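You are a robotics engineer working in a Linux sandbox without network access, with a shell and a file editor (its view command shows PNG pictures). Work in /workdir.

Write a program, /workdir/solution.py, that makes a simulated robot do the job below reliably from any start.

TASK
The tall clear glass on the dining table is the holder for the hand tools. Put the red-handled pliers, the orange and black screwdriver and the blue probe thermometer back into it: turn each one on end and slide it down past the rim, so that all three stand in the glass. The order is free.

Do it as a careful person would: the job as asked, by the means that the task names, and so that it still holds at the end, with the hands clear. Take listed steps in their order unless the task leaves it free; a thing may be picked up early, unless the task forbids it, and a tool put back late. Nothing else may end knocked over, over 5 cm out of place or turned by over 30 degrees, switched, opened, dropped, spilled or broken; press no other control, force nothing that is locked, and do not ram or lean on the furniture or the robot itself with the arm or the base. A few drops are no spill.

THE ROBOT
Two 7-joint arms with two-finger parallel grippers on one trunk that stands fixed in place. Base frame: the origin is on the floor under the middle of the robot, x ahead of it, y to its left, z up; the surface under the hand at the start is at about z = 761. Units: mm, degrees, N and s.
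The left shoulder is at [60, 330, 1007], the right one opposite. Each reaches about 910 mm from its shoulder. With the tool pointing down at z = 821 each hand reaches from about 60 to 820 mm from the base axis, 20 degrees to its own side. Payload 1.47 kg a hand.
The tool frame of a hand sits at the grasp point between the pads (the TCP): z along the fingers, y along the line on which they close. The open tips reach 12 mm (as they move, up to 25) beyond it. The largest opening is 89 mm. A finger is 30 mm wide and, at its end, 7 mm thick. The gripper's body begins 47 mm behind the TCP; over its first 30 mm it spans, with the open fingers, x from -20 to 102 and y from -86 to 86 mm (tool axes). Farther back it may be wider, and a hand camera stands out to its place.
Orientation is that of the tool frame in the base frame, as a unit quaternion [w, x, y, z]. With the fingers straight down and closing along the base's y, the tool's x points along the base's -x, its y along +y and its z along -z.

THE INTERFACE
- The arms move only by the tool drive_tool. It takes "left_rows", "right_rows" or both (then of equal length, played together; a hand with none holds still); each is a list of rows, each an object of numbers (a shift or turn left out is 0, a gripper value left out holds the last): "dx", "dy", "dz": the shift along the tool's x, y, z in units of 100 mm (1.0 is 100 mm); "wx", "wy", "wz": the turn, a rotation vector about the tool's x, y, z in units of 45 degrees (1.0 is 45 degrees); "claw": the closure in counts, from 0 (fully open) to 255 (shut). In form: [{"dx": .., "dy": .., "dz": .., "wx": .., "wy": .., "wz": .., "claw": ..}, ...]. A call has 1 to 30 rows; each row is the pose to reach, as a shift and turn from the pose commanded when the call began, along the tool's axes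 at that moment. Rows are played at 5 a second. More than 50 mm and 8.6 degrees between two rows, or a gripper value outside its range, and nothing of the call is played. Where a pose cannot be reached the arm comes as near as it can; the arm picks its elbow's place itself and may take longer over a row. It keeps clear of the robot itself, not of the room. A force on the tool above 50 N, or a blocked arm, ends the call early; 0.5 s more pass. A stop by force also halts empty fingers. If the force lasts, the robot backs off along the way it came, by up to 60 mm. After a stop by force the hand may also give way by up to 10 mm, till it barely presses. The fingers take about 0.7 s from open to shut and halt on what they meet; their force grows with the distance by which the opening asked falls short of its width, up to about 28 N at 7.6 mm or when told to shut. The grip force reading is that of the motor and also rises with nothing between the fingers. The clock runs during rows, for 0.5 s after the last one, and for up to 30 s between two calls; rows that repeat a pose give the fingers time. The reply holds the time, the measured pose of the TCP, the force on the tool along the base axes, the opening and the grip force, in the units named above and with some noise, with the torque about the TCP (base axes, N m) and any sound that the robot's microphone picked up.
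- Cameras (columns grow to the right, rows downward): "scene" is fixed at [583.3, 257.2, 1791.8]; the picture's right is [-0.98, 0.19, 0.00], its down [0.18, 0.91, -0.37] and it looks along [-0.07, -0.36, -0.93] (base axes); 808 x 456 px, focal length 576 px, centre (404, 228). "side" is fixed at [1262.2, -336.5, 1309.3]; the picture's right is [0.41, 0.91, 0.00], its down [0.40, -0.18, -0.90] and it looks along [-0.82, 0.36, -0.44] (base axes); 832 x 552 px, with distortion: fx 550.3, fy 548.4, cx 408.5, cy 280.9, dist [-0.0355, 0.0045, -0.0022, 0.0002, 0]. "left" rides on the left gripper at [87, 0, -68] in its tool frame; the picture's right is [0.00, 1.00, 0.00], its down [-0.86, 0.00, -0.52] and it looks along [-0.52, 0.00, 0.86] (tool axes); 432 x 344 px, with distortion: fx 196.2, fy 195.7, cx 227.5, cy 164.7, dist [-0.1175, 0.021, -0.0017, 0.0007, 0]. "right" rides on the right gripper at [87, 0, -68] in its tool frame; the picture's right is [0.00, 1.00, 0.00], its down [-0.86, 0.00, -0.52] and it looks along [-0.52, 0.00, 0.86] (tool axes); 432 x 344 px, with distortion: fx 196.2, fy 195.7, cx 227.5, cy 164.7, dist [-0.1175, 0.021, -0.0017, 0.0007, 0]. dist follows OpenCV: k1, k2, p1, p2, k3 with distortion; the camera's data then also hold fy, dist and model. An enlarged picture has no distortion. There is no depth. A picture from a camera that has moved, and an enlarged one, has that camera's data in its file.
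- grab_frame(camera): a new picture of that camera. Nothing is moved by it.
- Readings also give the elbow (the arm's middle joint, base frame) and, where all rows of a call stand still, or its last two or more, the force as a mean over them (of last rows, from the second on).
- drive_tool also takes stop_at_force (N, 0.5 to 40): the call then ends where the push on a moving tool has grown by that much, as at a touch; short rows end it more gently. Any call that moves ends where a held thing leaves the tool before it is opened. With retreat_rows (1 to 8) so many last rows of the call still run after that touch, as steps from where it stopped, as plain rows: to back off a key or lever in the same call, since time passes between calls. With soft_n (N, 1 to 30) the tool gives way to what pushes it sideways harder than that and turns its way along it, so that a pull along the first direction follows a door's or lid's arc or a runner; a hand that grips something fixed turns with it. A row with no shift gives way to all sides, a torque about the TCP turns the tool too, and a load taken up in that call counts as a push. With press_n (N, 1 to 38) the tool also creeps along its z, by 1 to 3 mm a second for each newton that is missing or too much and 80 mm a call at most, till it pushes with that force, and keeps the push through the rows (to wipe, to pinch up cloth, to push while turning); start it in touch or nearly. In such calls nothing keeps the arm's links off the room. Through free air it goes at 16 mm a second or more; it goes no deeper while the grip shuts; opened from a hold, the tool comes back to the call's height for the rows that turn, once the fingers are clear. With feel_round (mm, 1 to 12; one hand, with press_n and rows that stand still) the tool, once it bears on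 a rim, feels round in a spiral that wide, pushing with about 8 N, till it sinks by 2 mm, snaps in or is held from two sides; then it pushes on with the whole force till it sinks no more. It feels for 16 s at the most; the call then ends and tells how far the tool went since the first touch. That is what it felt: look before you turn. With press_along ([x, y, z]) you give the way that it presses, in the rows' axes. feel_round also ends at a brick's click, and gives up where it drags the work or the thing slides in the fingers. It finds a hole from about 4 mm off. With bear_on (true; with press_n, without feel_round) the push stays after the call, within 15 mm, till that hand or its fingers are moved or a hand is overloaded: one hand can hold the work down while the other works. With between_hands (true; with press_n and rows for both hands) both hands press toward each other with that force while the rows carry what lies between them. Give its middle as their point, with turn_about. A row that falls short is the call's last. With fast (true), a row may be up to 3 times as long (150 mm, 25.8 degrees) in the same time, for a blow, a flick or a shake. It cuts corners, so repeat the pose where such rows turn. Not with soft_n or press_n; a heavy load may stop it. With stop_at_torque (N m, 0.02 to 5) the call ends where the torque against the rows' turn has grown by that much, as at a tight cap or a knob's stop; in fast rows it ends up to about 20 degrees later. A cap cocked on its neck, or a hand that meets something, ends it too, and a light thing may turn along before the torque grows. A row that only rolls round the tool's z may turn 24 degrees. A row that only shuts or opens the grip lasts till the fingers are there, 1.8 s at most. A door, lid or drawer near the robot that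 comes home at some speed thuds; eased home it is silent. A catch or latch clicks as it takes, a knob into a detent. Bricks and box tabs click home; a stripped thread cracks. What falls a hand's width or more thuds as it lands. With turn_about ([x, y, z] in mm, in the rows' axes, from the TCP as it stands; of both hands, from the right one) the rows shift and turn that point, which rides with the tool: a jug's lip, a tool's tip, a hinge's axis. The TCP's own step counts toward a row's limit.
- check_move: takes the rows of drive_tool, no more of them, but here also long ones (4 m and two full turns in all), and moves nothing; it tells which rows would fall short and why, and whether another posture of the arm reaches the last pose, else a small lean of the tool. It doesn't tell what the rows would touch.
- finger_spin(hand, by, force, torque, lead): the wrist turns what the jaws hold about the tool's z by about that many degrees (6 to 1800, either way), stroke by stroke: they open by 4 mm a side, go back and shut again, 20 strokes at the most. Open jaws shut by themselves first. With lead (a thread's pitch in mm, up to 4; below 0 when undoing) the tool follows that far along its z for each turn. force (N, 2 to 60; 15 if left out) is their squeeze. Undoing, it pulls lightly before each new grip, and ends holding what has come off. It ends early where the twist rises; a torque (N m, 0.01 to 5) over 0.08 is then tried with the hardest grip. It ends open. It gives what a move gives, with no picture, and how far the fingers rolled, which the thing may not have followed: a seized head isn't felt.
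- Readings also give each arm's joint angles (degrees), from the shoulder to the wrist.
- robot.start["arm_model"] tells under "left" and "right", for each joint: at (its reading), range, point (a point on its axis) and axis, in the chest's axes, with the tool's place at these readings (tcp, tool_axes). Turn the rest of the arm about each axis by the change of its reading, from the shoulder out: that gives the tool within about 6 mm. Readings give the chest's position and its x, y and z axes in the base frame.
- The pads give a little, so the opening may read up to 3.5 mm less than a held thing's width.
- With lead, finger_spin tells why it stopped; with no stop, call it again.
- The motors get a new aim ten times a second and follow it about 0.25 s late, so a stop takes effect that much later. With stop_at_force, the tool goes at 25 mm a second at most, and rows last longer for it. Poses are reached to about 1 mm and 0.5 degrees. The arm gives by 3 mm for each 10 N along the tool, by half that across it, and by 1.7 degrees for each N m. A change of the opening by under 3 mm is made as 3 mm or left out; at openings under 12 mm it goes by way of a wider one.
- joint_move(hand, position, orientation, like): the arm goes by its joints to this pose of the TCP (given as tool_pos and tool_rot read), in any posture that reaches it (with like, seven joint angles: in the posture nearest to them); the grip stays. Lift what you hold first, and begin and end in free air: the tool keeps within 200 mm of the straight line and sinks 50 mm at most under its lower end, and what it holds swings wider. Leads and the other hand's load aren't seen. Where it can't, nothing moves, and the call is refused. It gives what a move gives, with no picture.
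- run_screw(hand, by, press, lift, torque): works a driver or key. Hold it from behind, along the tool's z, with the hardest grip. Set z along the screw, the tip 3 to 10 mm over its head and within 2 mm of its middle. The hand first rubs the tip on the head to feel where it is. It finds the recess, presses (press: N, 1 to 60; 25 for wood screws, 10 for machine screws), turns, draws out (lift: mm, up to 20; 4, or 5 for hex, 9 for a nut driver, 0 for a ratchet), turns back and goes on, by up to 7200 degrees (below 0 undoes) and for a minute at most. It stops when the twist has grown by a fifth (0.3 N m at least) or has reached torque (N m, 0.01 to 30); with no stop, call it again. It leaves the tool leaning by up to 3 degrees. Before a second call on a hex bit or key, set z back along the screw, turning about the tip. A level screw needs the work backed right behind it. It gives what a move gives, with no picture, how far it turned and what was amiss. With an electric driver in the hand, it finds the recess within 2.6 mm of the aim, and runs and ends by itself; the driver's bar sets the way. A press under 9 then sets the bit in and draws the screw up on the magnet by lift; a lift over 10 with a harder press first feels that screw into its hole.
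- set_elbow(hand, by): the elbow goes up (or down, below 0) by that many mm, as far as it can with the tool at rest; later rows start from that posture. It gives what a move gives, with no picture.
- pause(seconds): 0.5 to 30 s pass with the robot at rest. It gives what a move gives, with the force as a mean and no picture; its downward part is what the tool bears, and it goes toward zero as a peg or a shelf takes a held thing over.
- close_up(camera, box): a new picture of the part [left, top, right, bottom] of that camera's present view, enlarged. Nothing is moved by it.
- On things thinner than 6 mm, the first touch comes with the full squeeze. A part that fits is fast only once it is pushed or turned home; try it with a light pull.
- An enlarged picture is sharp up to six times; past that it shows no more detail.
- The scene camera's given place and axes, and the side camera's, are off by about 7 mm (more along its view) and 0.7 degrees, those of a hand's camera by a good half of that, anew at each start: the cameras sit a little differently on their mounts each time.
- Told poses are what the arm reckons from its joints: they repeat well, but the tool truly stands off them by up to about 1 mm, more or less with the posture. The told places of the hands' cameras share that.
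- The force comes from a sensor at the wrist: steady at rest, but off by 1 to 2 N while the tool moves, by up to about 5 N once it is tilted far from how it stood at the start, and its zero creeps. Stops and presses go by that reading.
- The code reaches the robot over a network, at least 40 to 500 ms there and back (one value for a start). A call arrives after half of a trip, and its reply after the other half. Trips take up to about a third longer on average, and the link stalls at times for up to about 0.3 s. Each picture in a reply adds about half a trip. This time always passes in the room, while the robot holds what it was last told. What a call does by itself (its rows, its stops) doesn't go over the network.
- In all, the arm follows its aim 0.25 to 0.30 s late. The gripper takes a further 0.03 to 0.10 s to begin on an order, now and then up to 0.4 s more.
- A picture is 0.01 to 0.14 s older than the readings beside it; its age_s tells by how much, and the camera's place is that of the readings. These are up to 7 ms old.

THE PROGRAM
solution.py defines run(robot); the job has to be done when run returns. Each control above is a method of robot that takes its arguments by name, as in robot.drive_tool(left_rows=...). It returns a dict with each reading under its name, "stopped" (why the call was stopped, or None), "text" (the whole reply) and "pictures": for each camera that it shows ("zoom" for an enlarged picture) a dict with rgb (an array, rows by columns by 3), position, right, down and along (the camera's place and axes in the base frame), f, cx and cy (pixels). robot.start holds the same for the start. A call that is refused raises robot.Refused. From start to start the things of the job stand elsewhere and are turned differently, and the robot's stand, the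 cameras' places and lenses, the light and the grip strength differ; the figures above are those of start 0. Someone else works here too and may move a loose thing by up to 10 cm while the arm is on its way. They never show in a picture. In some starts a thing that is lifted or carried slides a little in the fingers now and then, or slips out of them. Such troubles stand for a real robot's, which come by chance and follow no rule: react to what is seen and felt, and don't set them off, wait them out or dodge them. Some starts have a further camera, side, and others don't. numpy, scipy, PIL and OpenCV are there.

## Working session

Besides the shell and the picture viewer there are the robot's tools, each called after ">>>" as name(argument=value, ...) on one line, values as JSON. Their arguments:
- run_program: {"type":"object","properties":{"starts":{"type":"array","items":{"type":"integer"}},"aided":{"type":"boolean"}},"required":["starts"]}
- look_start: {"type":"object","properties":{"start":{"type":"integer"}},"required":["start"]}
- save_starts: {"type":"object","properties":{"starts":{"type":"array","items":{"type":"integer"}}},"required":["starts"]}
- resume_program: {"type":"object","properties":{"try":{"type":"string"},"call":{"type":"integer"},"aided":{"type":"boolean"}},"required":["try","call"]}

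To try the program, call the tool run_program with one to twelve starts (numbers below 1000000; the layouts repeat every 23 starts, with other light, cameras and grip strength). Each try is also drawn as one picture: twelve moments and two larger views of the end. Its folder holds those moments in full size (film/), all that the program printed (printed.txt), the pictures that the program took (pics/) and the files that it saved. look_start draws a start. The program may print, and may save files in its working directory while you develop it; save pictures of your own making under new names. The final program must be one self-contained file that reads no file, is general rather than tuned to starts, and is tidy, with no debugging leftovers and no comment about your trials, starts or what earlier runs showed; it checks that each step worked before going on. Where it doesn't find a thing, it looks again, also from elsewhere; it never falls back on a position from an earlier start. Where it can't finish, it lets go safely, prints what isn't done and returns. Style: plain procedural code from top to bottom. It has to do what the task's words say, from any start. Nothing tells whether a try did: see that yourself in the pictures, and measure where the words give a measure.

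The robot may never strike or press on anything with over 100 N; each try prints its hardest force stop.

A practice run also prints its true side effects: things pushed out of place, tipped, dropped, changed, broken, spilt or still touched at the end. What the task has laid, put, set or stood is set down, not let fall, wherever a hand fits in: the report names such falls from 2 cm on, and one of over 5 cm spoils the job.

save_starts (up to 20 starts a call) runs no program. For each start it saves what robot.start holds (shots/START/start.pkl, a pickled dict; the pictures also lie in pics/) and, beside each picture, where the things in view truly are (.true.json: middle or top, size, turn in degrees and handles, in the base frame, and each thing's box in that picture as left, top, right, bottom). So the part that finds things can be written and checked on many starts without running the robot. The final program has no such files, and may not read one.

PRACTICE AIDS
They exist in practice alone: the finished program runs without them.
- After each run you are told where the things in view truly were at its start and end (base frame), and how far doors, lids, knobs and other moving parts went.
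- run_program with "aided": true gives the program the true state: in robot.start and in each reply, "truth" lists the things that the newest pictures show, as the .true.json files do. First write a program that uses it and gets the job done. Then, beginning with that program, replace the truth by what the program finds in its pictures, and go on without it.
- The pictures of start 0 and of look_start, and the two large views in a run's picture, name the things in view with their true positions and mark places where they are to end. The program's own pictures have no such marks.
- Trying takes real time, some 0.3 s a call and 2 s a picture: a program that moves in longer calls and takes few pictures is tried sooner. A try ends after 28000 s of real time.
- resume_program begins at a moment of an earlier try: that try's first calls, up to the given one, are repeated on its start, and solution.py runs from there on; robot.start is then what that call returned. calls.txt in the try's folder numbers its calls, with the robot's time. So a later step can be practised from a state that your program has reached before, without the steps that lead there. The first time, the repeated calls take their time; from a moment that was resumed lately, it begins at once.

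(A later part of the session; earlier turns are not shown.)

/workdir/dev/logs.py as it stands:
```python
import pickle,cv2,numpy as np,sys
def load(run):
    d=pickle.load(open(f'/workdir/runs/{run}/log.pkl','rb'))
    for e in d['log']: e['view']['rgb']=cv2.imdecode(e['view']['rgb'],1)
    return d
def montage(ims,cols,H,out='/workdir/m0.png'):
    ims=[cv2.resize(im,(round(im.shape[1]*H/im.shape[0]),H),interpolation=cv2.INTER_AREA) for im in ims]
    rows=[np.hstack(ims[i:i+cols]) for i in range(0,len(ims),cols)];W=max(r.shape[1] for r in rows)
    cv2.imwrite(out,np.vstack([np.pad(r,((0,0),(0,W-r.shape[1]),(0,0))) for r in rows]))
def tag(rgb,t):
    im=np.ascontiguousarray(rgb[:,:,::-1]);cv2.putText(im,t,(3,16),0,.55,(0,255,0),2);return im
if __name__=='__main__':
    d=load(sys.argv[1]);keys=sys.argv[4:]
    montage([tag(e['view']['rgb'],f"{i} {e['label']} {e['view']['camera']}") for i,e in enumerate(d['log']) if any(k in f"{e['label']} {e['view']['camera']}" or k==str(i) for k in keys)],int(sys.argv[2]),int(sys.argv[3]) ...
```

View /workdir/m0.png

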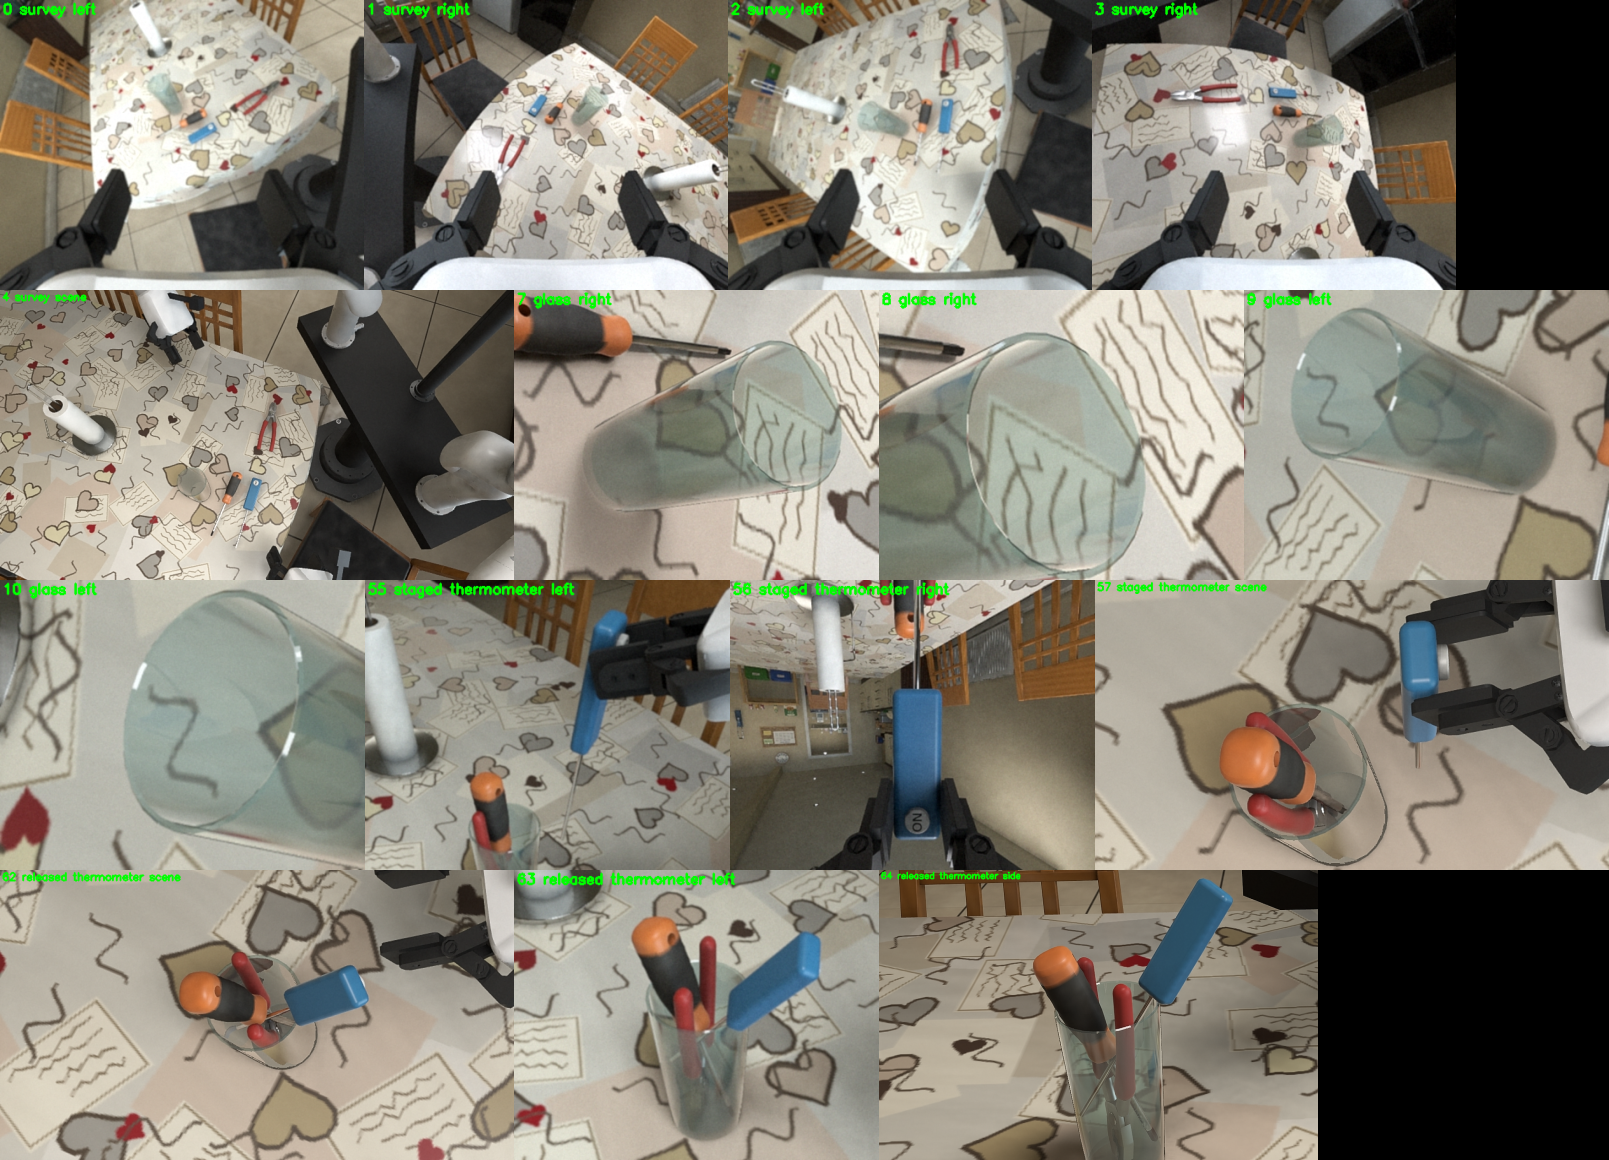

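>>> run_program(starts=[0,2,7,11,14,15,16,22], aided=true)

```text
start 0: the program ran to its end; ended at 192 s after 154 calls; force stops 0; side effects: none; picture: runs/008_start0/film.png
truly, at the start (base frame, mm): probe thermometer middle [680.0, 81.0, 769.0], turned 128.0 degrees; pint glass middle [581.0, 38.0, 836.0], turned 141.0 degrees; pliers middle [425.0, -144.0, 769.0], turned 169.0 degrees; cross screwdriver middle [810.0, 41.0, 776.0], turned -42.0 degrees
truly, at the end (base frame, mm): probe thermometer middle [580.0, 28.0, 873.0], turned 148.0 degrees; pint glass middle [581.0, 38.0, 836.0], turned 141.0 degrees; pliers middle [381.0, -212.0, 769.0], turned -166.0 degrees; cross screwdriver middle [591.0, 43.0, 872.0], turned -165.0 degrees; probe thermometer button middle [594.0, 8.0, 962.0], slid to -0.0 (shut 0.0, open 3.0)
truly, parts that move: probe thermometer button slides from 0 (shut) to 3 (open) mm: -0 at the start, -0 to -0 on the way, -0 at the end
survey left True [ 445.3  153.  1157.3]
survey right True [ 436.2 -171.7 1157.4]
survey left True [ 597.5  220.8 1102.8]
survey right True [ 586.8 -246.  1104.6]
pliers right (2, -1) 0.9 True
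observer True [ 379.2  199.5 1250.7]
shut 0.0 22.7 [-0.5, -0.3, 2.8]
expect centre [ 512.4    0.7 1019.3]
staged pin [581  38 836] y141 t0 z761
down True True tip [582.3  38.6 777.8] [0.1, 0.8, 0.5]
down pin [581  38 836] y141 t0 z761
released pin [581  38 836] y141 t0 z761
screwdriver left (20, 1) 0.8 True
observer True [ 517.4 -250.5 1228.6]
shut 33.7 28.1 [0.1, -0.3, -0.2]
joint_move was refused: it found no way there; nothing moved
   glided; joints off by [-5.3 -1.8 10.7 -0.5 -8.2  3.4  2.4]
expect centre [ 500.9   -5.6 1034.6]
staged pin [581  38 836] y141 t0 z761 | cro [ 501   -3 1034] y130 t90 z931
   STOPPED drive_tool stopped in row 13 (left hand): the force on the tool changed by as much as was asked; the commanded pose now lies on the row's line, as far along as the tool got
down True False tip [571.9  33.3 771.8] [0.0, -0.3, 0.0]
down pin [581  38 836] y141 t0 z761 | cro [582  41 872] y-165 t84 z769
released pin [581  38 836] y141 t0 z761 | cro [591  43 872] y-166 t78 z769
thermometer left (55.0, -1, 0) 7.5 False
observer True [ 517.9 -250.7 1229. ]
shut 32.0 27.7 [0.2, -0.2, -0.7]
rested pro [541 -76 769] y30 t0 z761 | pin [581  38 836] y141 t0 z761 | pli [ 381 -212  769] y-166 t1 z759 | cro [591  43 872] y-166 t78 z769
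thermometer left (20, 1) 0.6 True
observer True [ 517.9 -250.7 1229. ]
shut 32.0 27.5 [0.2, -0.2, -0.2]
expect centre [ 493.1    0.3 1040.4]
staged pro [ 493    0 1037] y-119 t90 z930 | pin [581  38 836] y141 t0 z761 | cro [591  43 872] y-166 t78 z769
   STOPPED drive_tool stopped in row 11 (left hand): the force on the tool changed by as much as was asked; the commanded pose now lies on the row's line, as far along as the tool got
down True False tip [563.2  38.3 773.4] [0.2, -0.3, 0.2]
down pro [564  31 877] y104 t91 z769 | pin [581  38 836] y141 t0 z761 | cro [591  43 872] y-166 t78 z769
released pro [580  28 873] y148 t84 z765 | pin [581  38 836] y141 t0 z761 | cro [591  43 872] y-165 t78 z769

start 2: the program ran to its end; ended at 149 s after 132 calls; force stops 0; side effects: none; picture: runs/008_start2/film.png
truly, at the start (base frame, mm): probe thermometer middle [655.0, 184.0, 769.0], turned 86.0 degrees; pint glass middle [692.0, -20.0, 836.0], turned 167.0 degrees; pliers middle [565.0, -80.0, 769.0], turned -25.0 degrees; cross screwdriver middle [784.0, 30.0, 776.0], turned -51.0 degrees
truly, at the end (base frame, mm): probe thermometer middle [719.0, 161.0, 769.0], turned 77.0 degrees; pint glass middle [692.0, -20.0, 836.0], turned 167.0 degrees; pliers middle [707.0, -17.0, 856.0], turned 166.0 degrees; cross screwdriver middle [693.0, -18.0, 872.0], turned 147.0 degrees; probe thermometer button middle [698.0, 72.0, 779.0], slid to -0.0 (shut 0.0, open 3.0)
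truly, parts that move: probe thermometer button slides from 0 (shut) to 3 (open) mm: -0 at the start, -0 to -0 on the way, -0 at the end
survey left True [ 435.8  192.5 1157.7]
survey right True [ 458.7 -130.6 1159.1]
survey left True [ 582.1  274.1 1103.6]
survey right True [ 614.5 -191.4 1103. ]
pliers left (2, -1) 0.4 True
observer True [ 443.1 -241.3 1173.8]
shut 55.2 27.7 [-0.8, 0.6, 2.3]
expect centre [ 620.2    8.6 1020.1]
staged pin [692 -20 836] y167 t0 z761 | pli [ 624   17 1018] y131 t89 z931
down True True tip [694.  -21.6 776.7] [0.3, 0.1, -1.7]
down pin [692 -20 836] y167 t0 z761 | pli [706 -17 862] y158 t84 z775
released pin [692 -20 836] y167 t0 z761 | pli [707 -17 856] y166 t84 z769
screwdriver left (32, 1) 0.7 True
observer True [ 443.6 -241.7 1175. ]
shut 33.2 27.8 [-0.5, 0.1, 0.3]
joint_move was refused: it found no way there; nothing moved
   glided; joints off by [ 3.8 -0.1 -3.5 -0.   0.7  0.1 -0.4]
expect centre [ 606.3   11.8 1035.8]
staged pin [692 -20 836] y167 t0 z761 | pli [707 -17 856] y166 t84 z769 | cro [ 608   12 1035] y-12 t90 z933
   STOPPED drive_tool stopped in row 14 (left hand): the force on the tool changed by as much as was asked; the commanded pose now lies on the row's line, as far along as the tool got
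down True False tip [683.  -15.2 771. ] [0.3, -0.3, 0.6]
down pin [692 -20 836] y167 t0 z761 | pli [707 -17 856] y166 t84 z769 | cro [692 -17 872] y148 t83 z769
released pin [692 -20 836] y167 t0 z761 | pli [707 -17 856] y166 t84 z769 | cro [693 -18 872] y147 t82 z769
thermometer left (10, 1) 2.5 True
observer True [ 443.6 -241.7 1175. ]
   STOPPED drive_tool stopped in row 4 (left hand): the force on the tool changed by as much as was asked; the commanded pose now lies on the row's line, as far along as the tool got
shut 0.0 20.3 [-0.1, 0.2, -0.2]
expect centre [ 605.8   23.9 1040.3]
staged pin [692 -20 836] y167 t0 z761 | pli [707 -17 856] y166 t84 z769 | cro [693 -18 872] y147 t82 z769
down True True tip [680.8  -5.5 765.1] [0.4, 0.0, 0.2]
down pin [692 -20 836] y167 t0 z761 | pli [707 -17 856] y166 t84 z769 | cro [693 -18 872] y147 t82 z769
released pin [692 -20 836] y167 t0 z761 | pli [707 -17 856] y166 t84 z769 | cro [693 -18 872] y147 t82 z769

start 7: the program ran to its end; ended at 167 s after 151 calls; force stops 0; side effects: none; picture: runs/008_start7/film.png
truly, at the start (base frame, mm): probe thermometer middle [503.0, -32.0, 769.0], turned -138.0 degrees; pint glass middle [923.0, -207.0, 836.0], turned -10.0 degrees; pliers middle [362.0, -197.0, 769.0], turned -49.0 degrees; cross screwdriver middle [801.0, -15.0, 776.0], turned -147.0 degrees; probe thermometer button middle [571.0, 30.0, 779.0], slid to -0.0 (shut 0.0, open 3.0)
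truly, at the end (base frame, mm): probe thermometer middle [903.0, -206.0, 877.0], turned 59.0 degrees; pint glass middle [923.0, -207.0, 836.0], turned -10.0 degrees; pliers middle [935.0, -199.0, 856.0], turned 178.0 degrees; cross screwdriver middle [924.0, -207.0, 869.0], turned 168.0 degrees; probe thermometer button middle [887.0, -214.0, 967.0], slid to -0.0 (shut 0.0, open 3.0); kitchen roll middle [1034.0, -309.0, 878.0], turned 45.0 degrees; kitchen roll holder middle [1041.0, -312.0, 930.0], turned 45.0 degrees
truly, parts that move: probe thermometer button slides from 0 (shut) to 3 (open) mm: -0 at the start, -0 to -0 on the way, -0 at the end
survey left True [ 465.6  206.3 1156.7]
survey right True [ 420.5 -291.7 1157.8]
survey left True [ 632.3  206.3 1102.4]
survey right True [ 583.6 -321.7 1104.2]
pliers right (2, -1) 1.7 True
observer True [ 789.9  104.  1173.2]
shut 55.2 25.3 [0.1, -0.2, 0.1]
expect centre [ 847.4 -189.5 1020.2]
staged pin [ 923 -207  836] y-10 t0 z761 | pli [ 850 -182 1020] y177 t89 z934
down True True tip [ 924.6 -207.1  776.8] [0.6, 1.2, -2.5]
down pin [ 923 -207  836] y-10 t0 z761 | pli [ 935 -201  863] y163 t84 z776
released pin [ 923 -207  836] y-10 t0 z761 | pli [ 935 -200  857] y172 t85 z770
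screwdriver right (50.0, -40, 0) 4.6 False
observer True [ 789.4  104.2 1173.6]
shut 32.8 24.4 [0.7, 1.0, -0.1]
rested pro [503 -32 769] y-138 t0 z761 | pin [ 923 -207  836] y-10 t0 z761 | pli [ 935 -200  857] y172 t85 z770 | cro [ 564 -121  776] y-149 t0 z761
screwdriver right (10, -1) 1.0 True
observer True [ 754.9  174.7 1268.2]
shut 33.6 25.0 [0.7, 0.0, -0.2]
expect centre [ 834.1 -185.5 1034.9]
staged pin [ 923 -207  836] y-10 t0 z761 | pli [ 935 -200  857] y172 t85 z770 | cro [ 834 -186 1034] y-173 t90 z932
   STOPPED drive_tool stopped in row 4 (right hand): the force on the tool changed by as much as was asked; the commanded pose now lies on the row's line, as far along as the tool got
down True False tip [ 911.3 -204.2  782.5] [0.4, 1.0, -0.4]
down pin [ 923 -207  836] y-10 t0 z761 | pli [ 935 -200  856] y172 t85 z770 | cro [ 922 -207  883] y168 t83 z780
released pin [ 923 -207  836] y-10 t0 z761 | pli [ 935 -199  856] y177 t86 z769 | cro [ 924 -207  869] y168 t68 z767
thermometer right (10, -1) 1.1 True
observer True [ 754.2  173.7 1268.6]
shut 32.0 24.8 [0.2, -0.2, -0.1]
expect centre [ 831.9 -177.2 1041.1]
staged pro [ 831 -177 1041] y-39 t90 z934 | pin [ 923 -207  836] y-10 t0 z761 | pli [ 935 -199  856] y177 t86 z769 | cro [ 924 -207  869] y168 t68 z767
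   STOPPED drive_tool stopped in row 15 (right hand): the force on the tool changed by as much as was asked; the commanded pose now lies on the row's line, as far along as the tool got
down True False tip [ 909.2 -194.7  769.7] [0.8, 0.9, -0.3]
down pro [ 905 -200  877] y56 t91 z769 | pin [ 923 -207  836] y-10 t0 z761 | pli [ 935 -199  856] y178 t86 z769 | cro [ 924 -207  869] y168 t68 z767
released pro [ 903 -206  877] y59 t93 z768 | pin [ 923 -207  836] y-10 t0 z761 | pli [ 935 -199  856] y178 t86 z769 | cro [ 924 -207  869] y168 t68 z767

start 11: the program ran to its end; ended at 178 s after 126 calls; force stops 0; side effects: probe power is still touched; picture: runs/008_start11/film.png
truly, at the start (base frame, mm): probe thermometer middle [306.0, 363.0, 769.0], turned 111.0 degrees; pint glass middle [448.0, 303.0, 836.0], turned 20.0 degrees; pliers middle [339.0, 112.0, 769.0], turned -136.0 degrees; cross screwdriver middle [344.0, 693.0, 776.0], turned -125.0 degrees; probe thermometer button middle [339.0, 278.0, 779.0], slid to -0.0 (shut 0.0, open 3.0)
truly, at the end (base frame, mm): probe thermometer middle [307.0, 401.0, 827.0], turned 101.0 degrees; pint glass middle [448.0, 305.0, 836.0], turned 24.0 degrees; pliers middle [439.0, 314.0, 855.0], turned 45.0 degrees; cross screwdriver middle [450.0, 306.0, 869.0], turned -117.0 degrees; probe thermometer button middle [324.0, 312.0, 838.0], slid to -0.0 (shut 0.0, open 3.0)
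truly, parts that move: probe thermometer button slides from 0 (shut) to 3 (open) mm: -0 at the start, -0 to 0.4 on the way, -0 at the end
survey left True [  92.7  348.1 1156.3]
survey right True [ 458.1  -65.7 1173.2]
survey left True [ 140.8  505.9 1101.7]
survey right True [ 487.9  194.4 1103.3]
pliers right (2, -1) 0.8 True
observer True [ 148.7  436.1 1166.3]
shut 55.2 27.7 [1.2, 0.3, 0.0]
expect centre [ 402.6  239.1 1019.9]
staged pin [448 303 836] y20 t0 z761 | pli [ 401  252 1019] y55 t97 z932
down True True tip [450.  304.9 775.9] [-1.8, -0.7, -0.3]
down pin [450 303 836] y21 t0 z761 | pli [453 322 860] y59 t93 z773
released pin [450 303 836] y21 t0 z761 | pli [441 312 855] y45 t103 z768
screwdriver left (10, 1) 2.2 True
observer True [ 516.5   15.2 1228.7]
shut 33.6 27.8 [0.5, -0.3, -0.4]
   STOPPED drive_tool stopped in row 9 (left hand): the held thing left the tool; the commanded pose is now the measured one
LOST 0.0
screwdriver left (10, 1) 2.2 True
observer True [ 516.1   15.5 1228.7]
shut 33.3 27.6 [0.0, -0.1, -0.3]
expect centre [ 396.5  229.4 1034.4]
staged pin [450 303 836] y21 t0 z761 | pli [441 312 855] y45 t103 z768 | cro [ 397  229 1035] y-58 t90 z932
   STOPPED drive_tool stopped in row 13 (left hand): the force on the tool changed by as much as was asked; the commanded pose now lies on the row's line, as far along as the tool got
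down True False tip [444.2 294.8 770.7] [-1.5, 1.6, 4.6]
down pin [450 303 836] y21 t0 z761 | pli [441 312 855] y45 t103 z768 | cro [450 303 872] y-123 t84 z769
released pin [448 305 836] y24 t0 z761 | pli [439 314 855] y45 t102 z768 | cro [450 306 869] y-117 t69 z767
thermometer right (55.0, -1, 0) 5.0 False
observer True [ 155.7  380.3 1208.5]
   SOUND heard click
   STOPPED drive_tool stopped in row 4 (right hand): the force on the tool changed by as much as was asked; the commanded pose now lies on the row's line, as far along as the tool got
shut 15.6 26.0 [0.8, 1.0, 6.3]
   SHORT 5.248057781069145 0.12692495437713425 [ 69.9  56.   -4.2  49.7   2.9  75.2 135.8]
LOST 15.6

start 14: the program ran to its end; ended at 214 s after 156 calls; force stops 0; side effects: none; picture: runs/008_start14/film.png
truly, at the start (base frame, mm): probe thermometer middle [541.0, 47.0, 769.0], turned 122.0 degrees; pint glass middle [749.0, -100.0, 836.0], turned -81.0 degrees; pliers middle [474.0, -106.0, 769.0], turned -165.0 degrees; cross screwdriver middle [728.0, 212.0, 776.0], turned 119.0 degrees
truly, at the end (base frame, mm): probe thermometer middle [730.0, -105.0, 877.0], turned 71.0 degrees; pint glass middle [749.0, -100.0, 836.0], turned -81.0 degrees; pliers middle [759.0, -89.0, 856.0], turned -146.0 degrees; cross screwdriver middle [755.0, -99.0, 872.0], turned -165.0 degrees; probe thermometer button middle [717.0, -117.0, 967.0], slid to -0.0 (shut 0.0, open 3.0)
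truly, parts that move: probe thermometer button slides from 0 (shut) to 3 (open) mm: -0 at the start, -0 to -0 on the way, -0 at the end
survey left True [ 462.2  268.2 1157.8]
survey right True [ 408.7 -147.6 1158.2]
survey left True [ 626.4  290.9 1102.8]
survey right True [ 561.2 -211.9 1102.3]
pliers right (2, -1) 0.3 True
observer True [ 560.9  159.9 1187.2]
shut 55.2 21.7 [0.5, 0.0, 0.6]
expect centre [ 672.6 -117.  1020. ]
staged pin [ 749 -100  836] y-81 t0 z761 | pli [ 674 -109 1020] y-139 t89 z933
down True True tip [750.8 -99.9 777.7] [-0.7, -0.1, -1.7]
down pin [ 749 -100  836] y-81 t0 z761 | pli [759 -91 864] y-162 t84 z777
released pin [ 749 -100  836] y-81 t0 z761 | pli [760 -89 856] y-149 t85 z769
screwdriver left (35.0, -15, 0) 5.4 False
observer True [ 604.7 -359.4 1226.6]
shut 33.6 21.8 [0.2, 0.0, -0.5]
rested pro [541  47 769] y122 t0 z761 | pin [ 749 -100  836] y-81 t0 z761 | pli [760 -89 856] y-149 t85 z769 | cro [700 108 776] y-90 t0 z761
screwdriver left (20, 1) 0.4 True
observer True [ 604.6 -359.5 1226.9]
shut 33.6 22.0 [-0.2, 0.2, 0.1]
expect centre [ 660.4 -119.6 1034.5]
staged pin [ 749 -100  836] y-81 t0 z761 | pli [760 -89 856] y-149 t85 z769 | cro [ 660 -120 1035] y-78 t90 z932
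   STOPPED drive_tool stopped in row 14 (left hand): the force on the tool changed by as much as was asked; the commanded pose now lies on the row's line, as far along as the tool got
down True False tip [ 739.  -101.8  771. ] [-0.3, -0.8, -0.2]
down pin [ 749 -100  836] y-81 t0 z761 | pli [759 -89 856] y-147 t85 z769 | cro [ 748 -101  872] y-168 t84 z769
released pin [ 749 -100  836] y-81 t0 z761 | pli [759 -89 856] y-146 t85 z769 | cro [755 -99 872] y-165 t78 z769
thermometer right (20, 1) 0.7 True
observer True [ 514.4  145.2 1168.4]
shut 32.0 21.6 [0.0, 0.1, 0.7]
expect centre [ 654.3 -111.9 1040. ]
staged pro [ 655 -111 1041] y14 t90 z933 | pin [ 749 -100  836] y-81 t0 z761 | pli [759 -89 856] y-146 t85 z769 | cro [755 -99 872] y-165 t78 z769
   STOPPED drive_tool stopped in row 15 (right hand): the force on the tool changed by as much as was asked; the commanded pose now lies on the row's line, as far along as the tool got
down True False tip [732.7 -94.3 769.4] [-0.9, 0.2, 0.8]
down pro [ 733 -102  877] y82 t91 z769 | pin [ 749 -100  836] y-81 t0 z761 | pli [759 -89 856] y-146 t85 z769 | cro [755 -99 872] y-165 t78 z769
released pro [ 730 -105  877] y71 t93 z768 | pin [ 749 -100  836] y-81 t0 z761 | pli [759 -89 856] y-146 t85 z769 | cro [755 -99 872] y-165 t78 z769

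start 15: the program ran to its end; ended at 170 s after 154 calls; force stops 0; side effects: none; picture: runs/008_start15/film.png
truly, at the start (base frame, mm): probe thermometer middle [323.0, 425.0, 769.0], turned 85.0 degrees; pint glass middle [546.0, 508.0, 836.0], turned 138.0 degrees; pliers middle [371.0, 99.0, 769.0], turned 120.0 degrees; cross screwdriver middle [404.0, 741.0, 776.0], turned 85.0 degrees; probe thermometer button middle [315.0, 333.0, 779.0], slid to -0.0 (shut 0.0, open 3.0)
truly, at the end (base frame, mm): probe thermometer middle [532.0, 494.0, 877.0], turned 86.0 degrees; pint glass middle [547.0, 508.0, 836.0], turned 140.0 degrees; pliers middle [541.0, 518.0, 855.0], turned 33.0 degrees; cross screwdriver middle [548.0, 509.0, 869.0], turned -121.0 degrees; probe thermometer button middle [524.0, 475.0, 966.0], slid to -0.0 (shut 0.0, open 3.0)
truly, parts that move: probe thermometer button slides from 0 (shut) to 3 (open) mm: -0 at the start, -0 to -0 on the way, -0 at the end
survey left True [ 106.9  346.9 1156.6]
survey right True [ 459.1  -76.1 1173.6]
survey left True [ 159.3  504.6 1102.3]
survey right True [ 495.8  183.3 1103. ]
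pliers left (2, 1) 2.0 True
observer True [ 592.6   93.5 1269.2]
shut 55.1 27.8 [-0.2, -0.6, 0.1]
expect centre [ 489.1  454.8 1020.2]
staged pin [546 508 836] y138 t0 z761 | pli [ 489  466 1018] y44 t98 z931
down True True tip [547.9 509.  777.6] [0.1, 1.3, -2.0]
down pin [547 508 836] y140 t0 z761 | pli [553 526 862] y42 t93 z775
released pin [547 508 836] y140 t0 z761 | pli [541 517 855] y34 t104 z769
screwdriver left (20, 1) 0.9 True
observer True [ 565.9  178.  1188. ]
shut 33.1 27.9 [0.5, 0.3, -0.1]
   STOPPED joint_move stopped (left hand): the held thing left the tool; the commanded pose is now the measured one
LOST 0.0
screwdriver left (20, 1) 0.8 True
observer True [ 565.8  178.3 1188.6]
shut 33.4 27.6 [0.2, 0.2, -0.3]
joint_move was refused: it found no way there; nothing moved
   glided; joints off by [ 18.2  17.    2.4  -2.1 -18.2  22.   10.2]
expect centre [ 480.4  446.1 1034.2]
staged pin [547 508 836] y140 t0 z761 | pli [541 517 855] y34 t104 z769 | cro [ 481  448 1035] y-124 t90 z933
   STOPPED drive_tool stopped in row 13 (left hand): the force on the tool changed by as much as was asked; the commanded pose now lies on the row's line, as far along as the tool got
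down True False tip [539.5 501.7 771. ] [0.2, 0.7, -0.2]
down pin [547 508 836] y140 t0 z761 | pli [541 518 855] y33 t103 z769 | cro [548 509 872] y-136 t84 z769
released pin [547 508 836] y140 t0 z761 | pli [541 518 855] y33 t103 z769 | cro [548 509 869] y-121 t69 z767
thermometer left (32, 1) 1.8 True
observer True [ 565.6  178.3 1188.3]
shut 31.9 27.8 [0.6, 0.2, -0.4]
expect centre [ 470.5  449.1 1040.5]
staged pro [ 473  452 1041] y35 t92 z933 | pin [547 508 836] y140 t0 z761 | pli [541 518 855] y33 t103 z769 | cro [548 509 869] y-121 t69 z767
   STOPPED drive_tool stopped in row 8 (left hand): the force on the tool changed by as much as was asked; the commanded pose now lies on the row's line, as far along as the tool got
down True False tip [529.7 503.6 776.4] [0.0, 0.7, 0.5]
down pro [534 499 877] y102 t92 z769 | pin [547 508 836] y140 t0 z761 | pli [541 518 855] y33 t103 z769 | cro [548 509 869] y-121 t69 z767
released pro [532 494 877] y86 t96 z768 | pin [547 508 836] y140 t0 z761 | pli [541 518 855] y33 t103 z769 | cro [548 509 869] y-121 t69 z767

start 16: the program ran to its end; ended at 222 s after 155 calls; force stops 0; side effects: none; picture: runs/008_start16/film.png
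truly, at the start (base frame, mm): probe thermometer middle [675.0, 42.0, 769.0], turned -47.0 degrees; pint glass middle [899.0, -41.0, 836.0], turned -155.0 degrees; pliers middle [399.0, -256.0, 769.0], turned 78.0 degrees; cross screwdriver middle [902.0, 312.0, 776.0], turned 54.0 degrees
truly, at the end (base frame, mm): probe thermometer middle [879.0, -44.0, 877.0], turned 69.0 degrees; pint glass middle [899.0, -41.0, 836.0], turned -155.0 degrees; pliers middle [383.0, -207.0, 769.0], turned 104.0 degrees; cross screwdriver middle [911.0, -39.0, 872.0], turned -169.0 degrees; probe thermometer button middle [866.0, -54.0, 967.0], slid to -0.0 (shut 0.0, open 3.0); kitchen roll middle [1034.0, -309.0, 878.0], turned 45.0 degrees
truly, parts that move: probe thermometer button slides from 0 (shut) to 3 (open) mm: -0 at the start, -0 to -0 on the way, -0 at the end
survey left True [ 424.1  177.6 1157.1]
survey right True [ 437.9 -147.2 1158.5]
survey left True [ 574.1  254.4 1104. ]
survey right True [ 590.2 -211.  1102.5]
pliers right (2, 1) 2.8 True
observer True [ 658.8  183.8 1188.8]
shut 0.0 20.0 [0.8, -0.7, 5.2]
expect centre [ 821.5  -51.5 1019.7]
staged pin [899 -41 836] y-155 t0 z761
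down True True tip [901.2 -41.8 776.3] [-0.1, -0.2, -0.1]
down pin [899 -41 836] y-155 t0 z761
released pin [899 -41 836] y-155 t0 z761
screwdriver left (35.0, 30, -10) 5.1 False
observer True [ 724.1 -321.8 1186.9]
shut 32.1 24.7 [-0.2, -0.7, -0.3]
rested pro [675  42 769] y-47 t0 z761 | pin [899 -41 836] y-155 t0 z761 | pli [ 383 -207  769] y104 t1 z759 | cro [ 588 -129  776] y30 t0 z761
screwdriver right (20, 1) 0.6 True
observer True [ 678.5  154.8 1228.5]
shut 33.2 24.7 [0.0, -0.4, 0.4]
expect centre [ 808.8  -52.7 1035.7]
staged pin [899 -41 836] y-155 t0 z761 | cro [ 809  -53 1035] y15 t90 z933
   STOPPED drive_tool stopped in row 14 (right hand): the force on the tool changed by as much as was asked; the commanded pose now lies on the row's line, as far along as the tool got
down True False tip [888.7 -42.3 771.1] [-0.1, -0.5, 0.5]
down pin [899 -41 836] y-155 t0 z761 | cro [900 -41 872] y-173 t85 z769
released pin [899 -41 836] y-155 t0 z761 | cro [911 -39 872] y-169 t79 z769
thermometer right (20, 1) 0.8 True
observer True [ 698.1  110.4 1265.8]
shut 32.1 25.2 [0.1, 0.1, 0.2]
expect centre [ 802.4  -44.2 1039.8]
staged pro [ 804  -44 1041] y105 t90 z934 | pin [899 -41 836] y-155 t0 z761 | cro [911 -39 872] y-169 t79 z769
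   STOPPED drive_tool stopped in row 16 (right hand): the force on the tool changed by as much as was asked; the commanded pose now lies on the row's line, as far along as the tool got
down True False tip [882.4 -33.  769.1] [0.2, -0.1, 0.4]
down pro [882 -40 877] y80 t91 z769 | pin [899 -41 836] y-155 t0 z761 | cro [911 -39 872] y-169 t79 z768
released pro [879 -44 877] y69 t93 z768 | pin [899 -41 836] y-155 t0 z761 | cro [911 -39 872] y-169 t79 z768

start 22: the program ran to its end; ended at 235 s after 181 calls; force stops 0; side effects: none; picture: runs/008_start22/film.png
truly, at the start (base frame, mm): probe thermometer middle [696.0, 14.0, 769.0], turned -134.0 degrees; pint glass middle [823.0, -8.0, 836.0], turned -51.0 degrees; pliers middle [388.0, -128.0, 769.0], turned -150.0 degrees; cross screwdriver middle [831.0, 220.0, 776.0], turned 75.0 degrees
truly, at the end (base frame, mm): probe thermometer middle [804.0, -7.0, 877.0], turned 62.0 degrees; pint glass middle [823.0, -8.0, 836.0], turned -51.0 degrees; pliers middle [836.0, 0.0, 857.0], turned 168.0 degrees; cross screwdriver middle [825.0, -9.0, 869.0], turned 171.0 degrees; probe thermometer button middle [789.0, -13.0, 968.0], slid to -0.0 (shut 0.0, open 3.0)
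truly, parts that move: probe thermometer button slides from 0 (shut) to 3 (open) mm: -0 at the start, -0 to -0 on the way, -0 at the end
]
survey left True [ 589.8  266.3 1102.8]
survey right True [ 615.2 -200.5 1104.4]
pliers left (2, -1) 0.4 True
observer True [ 635.7 -246.3 1208.3]
shut 55.1 28.1 [0.0, 0.0, -0.1]
expect centre [ 747.7   12.5 1019.6]
staged pin [823  -8 836] y-51 t0 z761 | pli [ 752   21 1018] y154 t89 z931
down True True tip [825.5  -8.8 777.2] [0.7, 0.3, -2.9]
down pin [823  -8 836] y-51 t0 z761 | pli [836  -1 862] y162 t84 z775
released pin [823  -8 836] y-51 t0 z761 | pli [836  -1 857] y165 t86 z770
screwdriver left (50.0, 1, -20) 6.3 False
observer True [ 553.2 -197.8 1189. ]
shut 33.5 28.3 [0.3, -0.3, -0.3]
rested pro [696  14 769] y-134 t0 z761 | pin [823  -8 836] y-51 t0 z761 | pli [836  -1 857] y165 t86 z770 | cro [487 -80 776] y30 t0 z761
screwdriver left (20, 1) 0.4 True
observer True [ 635.6 -246.1 1208.6]
shut 33.5 28.1 [0.2, -0.7, -0.3]
expect centre [ 735.7   16.4 1034.3]
staged pin [823  -8 836] y-51 t0 z761 | pli [836  -1 857] y165 t86 z770 | cro [ 734   15 1032] y-133 t90 z930
   STOPPED drive_tool stopped in row 11 (left hand): the force on the tool changed by as much as was asked; the commanded pose now lies on the row's line, as far along as the tool got
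down True False tip [812.9  -5.  773.5] [1.1, 0.2, -0.1]
down pin [823  -8 836] y-51 t0 z761 | pli [836  -1 857] y165 t86 z770 | cro [821  -9 872] y166 t83 z769
released pin [823  -8 836] y-51 t0 z761 | pli [836   0 857] y167 t86 z770 | cro [825  -9 869] y171 t69 z767
thermometer left (55.0, -50, 0) 4.7 False
observer True [ 635.6 -246.2 1208.4]
shut 32.1 28.0 [0.3, -0.2, -0.9]
rested pro [509 -73 769] y-151 t0 z761 | pin [823  -8 836] y-51 t0 z761 | pli [836   0 857] y167 t86 z770 | cro [825  -9 869] y171 t69 z767
thermometer left (20, 1) 0.5 True
observer True [ 635.5 -246.3 1208.9]
shut 32.1 27.4 [0.1, -0.2, 0.1]
expect centre [ 733.6   25.7 1040.3]
staged pro [ 732   26 1041] y-8 t90 z933 | pin [823  -8 836] y-51 t0 z761 | pli [836   0 857] y167 t86 z770 | cro [825  -9 869] y171 t69 z767
   STOPPED drive_tool stopped in row 14 (left hand): the force on the tool changed by as much as was asked; the commanded pose now lies on the row's line, as far along as the tool got
down True False tip [810.3   4.3 771. ] [1.0, 0.0, -0.2]
down pro [805  -2 877] y54 t91 z769 | pin [823  -8 836] y-51 t0 z761 | pli [836   0 857] y167 t86 z770 | cro [825  -9 869] y171 t69 z767
released pro [804  -7 877] y62 t91 z768 | pin [823  -8 836] y-51 t0 z761 | pli [836   0 857] y168 t86 z770 | cro [825  -9 869] y171 t69 z767
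```

```bash
cd /workdir/dev
python3 - <<'E'
from logs import *
for run,nm in(('008_start0','pliers'),('008_start2','probe thermometer'),('008_start11','probe thermometer'),('008_start16','pliers')):
    d=load(run);last=None
    for e in d['log']:
        t=[t for t in e['now']['truth'] if t['name']==nm]
        if t and (t[0]['centre']!=last or e['label'].startswith('hover '+nm.split()[-1])):
            last=t[0]['centre'];print(run,e['label'],e['view']['camera'],e['now']['time_s'],last,t[0]['yaw'],e['now']['left_tool_pos'],e['now']['right_tool_pos'])
E
```

```text
008_start0 survey left 4.7 [425.0, -144.0, 769.0] 169.0 [445.3, 153.0, 1157.3] [350.7, -174.6, 1223.1]
008_start0 hover pliers right 28.1 [425.0, -144.0, 769.0] 169.0 [379.6, 199.2, 1250.4] [489.8, -164.6, 864.5]
008_start0 hover pliers left 28.1 [425.0, -144.0, 769.0] 169.0 [379.6, 199.2, 1250.4] [489.8, -164.6, 864.5]
008_start0 hover pliers scene 28.1 [425.0, -144.0, 769.0] 169.0 [379.6, 199.2, 1250.4] [489.8, -164.6, 864.5]
008_start0 staged pliers left 44.0 [381.0, -212.0, 769.0] -166.0 [379.6, 199.1, 1250.3] [499.0, -6.5, 1087.0]
008_start2 survey left 4.3 [655.0, 184.0, 769.0] 86.0 [435.8, 192.5, 1157.7] [373.6, -119.5, 1175.2]
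008_start2 hover thermometer left 114.9 [655.0, 184.0, 769.0] 86.0 [648.8, 106.8, 868.9] [443.6, -241.7, 1175.0]
008_start2 hover thermometer right 114.9 [655.0, 184.0, 769.0] 86.0 [648.8, 106.8, 868.9] [443.6, -241.7, 1175.0]
008_start2 hover thermometer scene 114.9 [655.0, 184.0, 769.0] 86.0 [648.8, 106.8, 868.9] [443.6, -241.7, 1175.0]
008_start2 staged thermometer left 128.2 [719.0, 161.0, 769.0] 77.0 [587.4, 31.2, 1118.1] [443.6, -241.6, 1175.0]
008_start11 survey left 10.8 [306.0, 363.0, 769.0] 111.0 [92.7, 348.1, 1156.3] [319.9, 18.4, 1192.4]
008_start11 hover thermometer right 168.5 [306.0, 363.0, 769.0] 111.0 [155.9, 380.3, 1207.4] [324.6, 314.5, 866.6]
008_start11 hover thermometer left 168.5 [306.0, 363.0, 769.0] 111.0 [155.9, 380.3, 1207.4] [324.6, 314.5, 866.6]
008_start11 hover thermometer scene 168.5 [306.0, 363.0, 769.0] 111.0 [155.9, 380.3, 1207.4] [324.6, 314.5, 866.6]
008_start16 survey left 4.8 [399.0, -256.0, 769.0] 78.0 [424.1, 177.6, 1157.1] [367.1, -135.7, 1138.4]
008_start16 hover pliers right 33.7 [399.0, -256.0, 769.0] 78.0 [658.9, 183.9, 1189.1] [377.5, -321.0, 863.8]
008_start16 hover pliers left 33.7 [399.0, -256.0, 769.0] 78.0 [658.9, 183.9, 1189.1] [377.5, -321.0, 863.8]
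008_start16 hover pliers scene 33.7 [399.0, -256.0, 769.0] 78.0 [658.9, 183.9, 1189.1] [377.5, -321.0, 863.8]
008_start16 staged pliers left 58.1 [383.0, -207.0, 769.0] 104.0 [659.1, 184.0, 1188.9] [807.0, -53.3, 1087.5]
```

```bash
cd /workdir && ls -la . dev runs && wc -l dev/*.py
```

```text
.:
total 7048
drwxr-xr-x  7 agent agent    4096 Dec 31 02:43 .
drwxr-xr-x 22 root  root     4096 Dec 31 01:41 ..
drwxr-xr-x  2 agent agent    4096 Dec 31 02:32 dev
-rw-r--r--  1 agent agent 2860992 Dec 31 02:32 m0.png
-rw-r--r--  1 agent agent 4271833 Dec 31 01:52 m1.png
drwxr-xr-x  2 agent agent    4096 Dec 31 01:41 pics
drwxr-xr-x 17 agent agent    4096 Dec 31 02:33 runs
drwxr-xr-x 42 agent agent    4096 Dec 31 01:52 shots
-rw-r--r--  1 agent agent   42932 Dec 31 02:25 solution.py
drwxr-xr-x  3 agent agent    4096 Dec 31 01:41 start0
-rw-r--r--  1 agent agent     596 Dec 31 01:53 tab.py

dev:
total 96
drwxr-xr-x 2 agent agent  4096 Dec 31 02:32 .
drwxr-xr-x 7 agent agent  4096 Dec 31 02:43 ..
-rw-r--r-- 1 agent agent  1679 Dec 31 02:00 chairs.py
-rw-r--r-- 1 agent agent   819 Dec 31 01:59 common.py
-rw-r--r-- 1 agent agent  2093 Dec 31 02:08 exp1.py
-rw-r--r-- 1 agent agent  1080 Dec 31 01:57 kin0.py
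-rw-r--r-- 1 agent agent  3922 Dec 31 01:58 kin1.py
-rw-r--r-- 1 agent agent   938 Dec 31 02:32 logs.py
-rw-r--r-- 1 agent agent   516 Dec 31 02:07 mont.py
-rw-r--r-- 1 agent agent 10374 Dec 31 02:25 p1_arm.py
-rw-r--r-- 1 agent agent 14418 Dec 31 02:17 p2_plan.py
-rw-r--r-- 1 agent agent  4747 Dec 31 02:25 p3_move.py
-rw-r--r-- 1 agent agent  6395 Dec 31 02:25 p4_cam.py
-rw-r--r-- 1 agent agent  5841 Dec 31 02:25 proto_main.py
-rw-r--r-- 1 agent agent   850 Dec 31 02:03 t_plan.py
-rw-r--r-- 1 agent agent  1157 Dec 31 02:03 truthjob.py

runs:
total 68
drwxr-xr-x 17 agent agent 4096 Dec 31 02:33 .
drwxr-xr-x  7 agent agent 4096 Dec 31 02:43 ..
drwxr-xr-x  4 agent agent 4096 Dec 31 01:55 003_start0
drwxr-xr-x  4 agent agent 4096 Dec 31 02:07 004_start1
drwxr-xr-x  4 agent agent 4096 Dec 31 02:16 005_start9
drwxr-xr-x  4 agent agent 4096 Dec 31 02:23 006_start1
drwxr-xr-x  4 agent agent 4096 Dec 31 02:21 006_start9
drwxr-xr-x  4 agent agent 4096 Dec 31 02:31 007_start1
drwxr-xr-x  4 agent agent 4096 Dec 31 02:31 007_start9
drwxr-xr-x  4 agent agent 4096 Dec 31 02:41 008_start0
drwxr-xr-x  4 agent agent 4096 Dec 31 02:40 008_start11
drwxr-xr-x  4 agent agent 4096 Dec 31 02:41 008_start14
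drwxr-xr-x  4 agent agent 4096 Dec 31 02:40 008_start15
drwxr-xr-x  4 agent agent 4096 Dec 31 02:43 008_start16
drwxr-xr-x  4 agent agent 4096 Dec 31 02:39 008_start2
drwxr-xr-x  4 agent agent 4096 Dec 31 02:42 008_start22
drwxr-xr-x  4 agent agent 4096 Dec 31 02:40 008_start7
   30 dev/chairs.py
   18 dev/common.py
   39 dev/exp1.py
   25 dev/kin0.py
   80 dev/kin1.py
   14 dev/logs.py
    8 dev/mont.py
  216 dev/p1_arm.py
  294 dev/p2_plan.py
  112 dev/p3_move.py
  136 dev/p4_cam.py
   98 dev/proto_main.py
   16 dev/t_plan.py
   18 dev/truthjob.py
 1104 total
```

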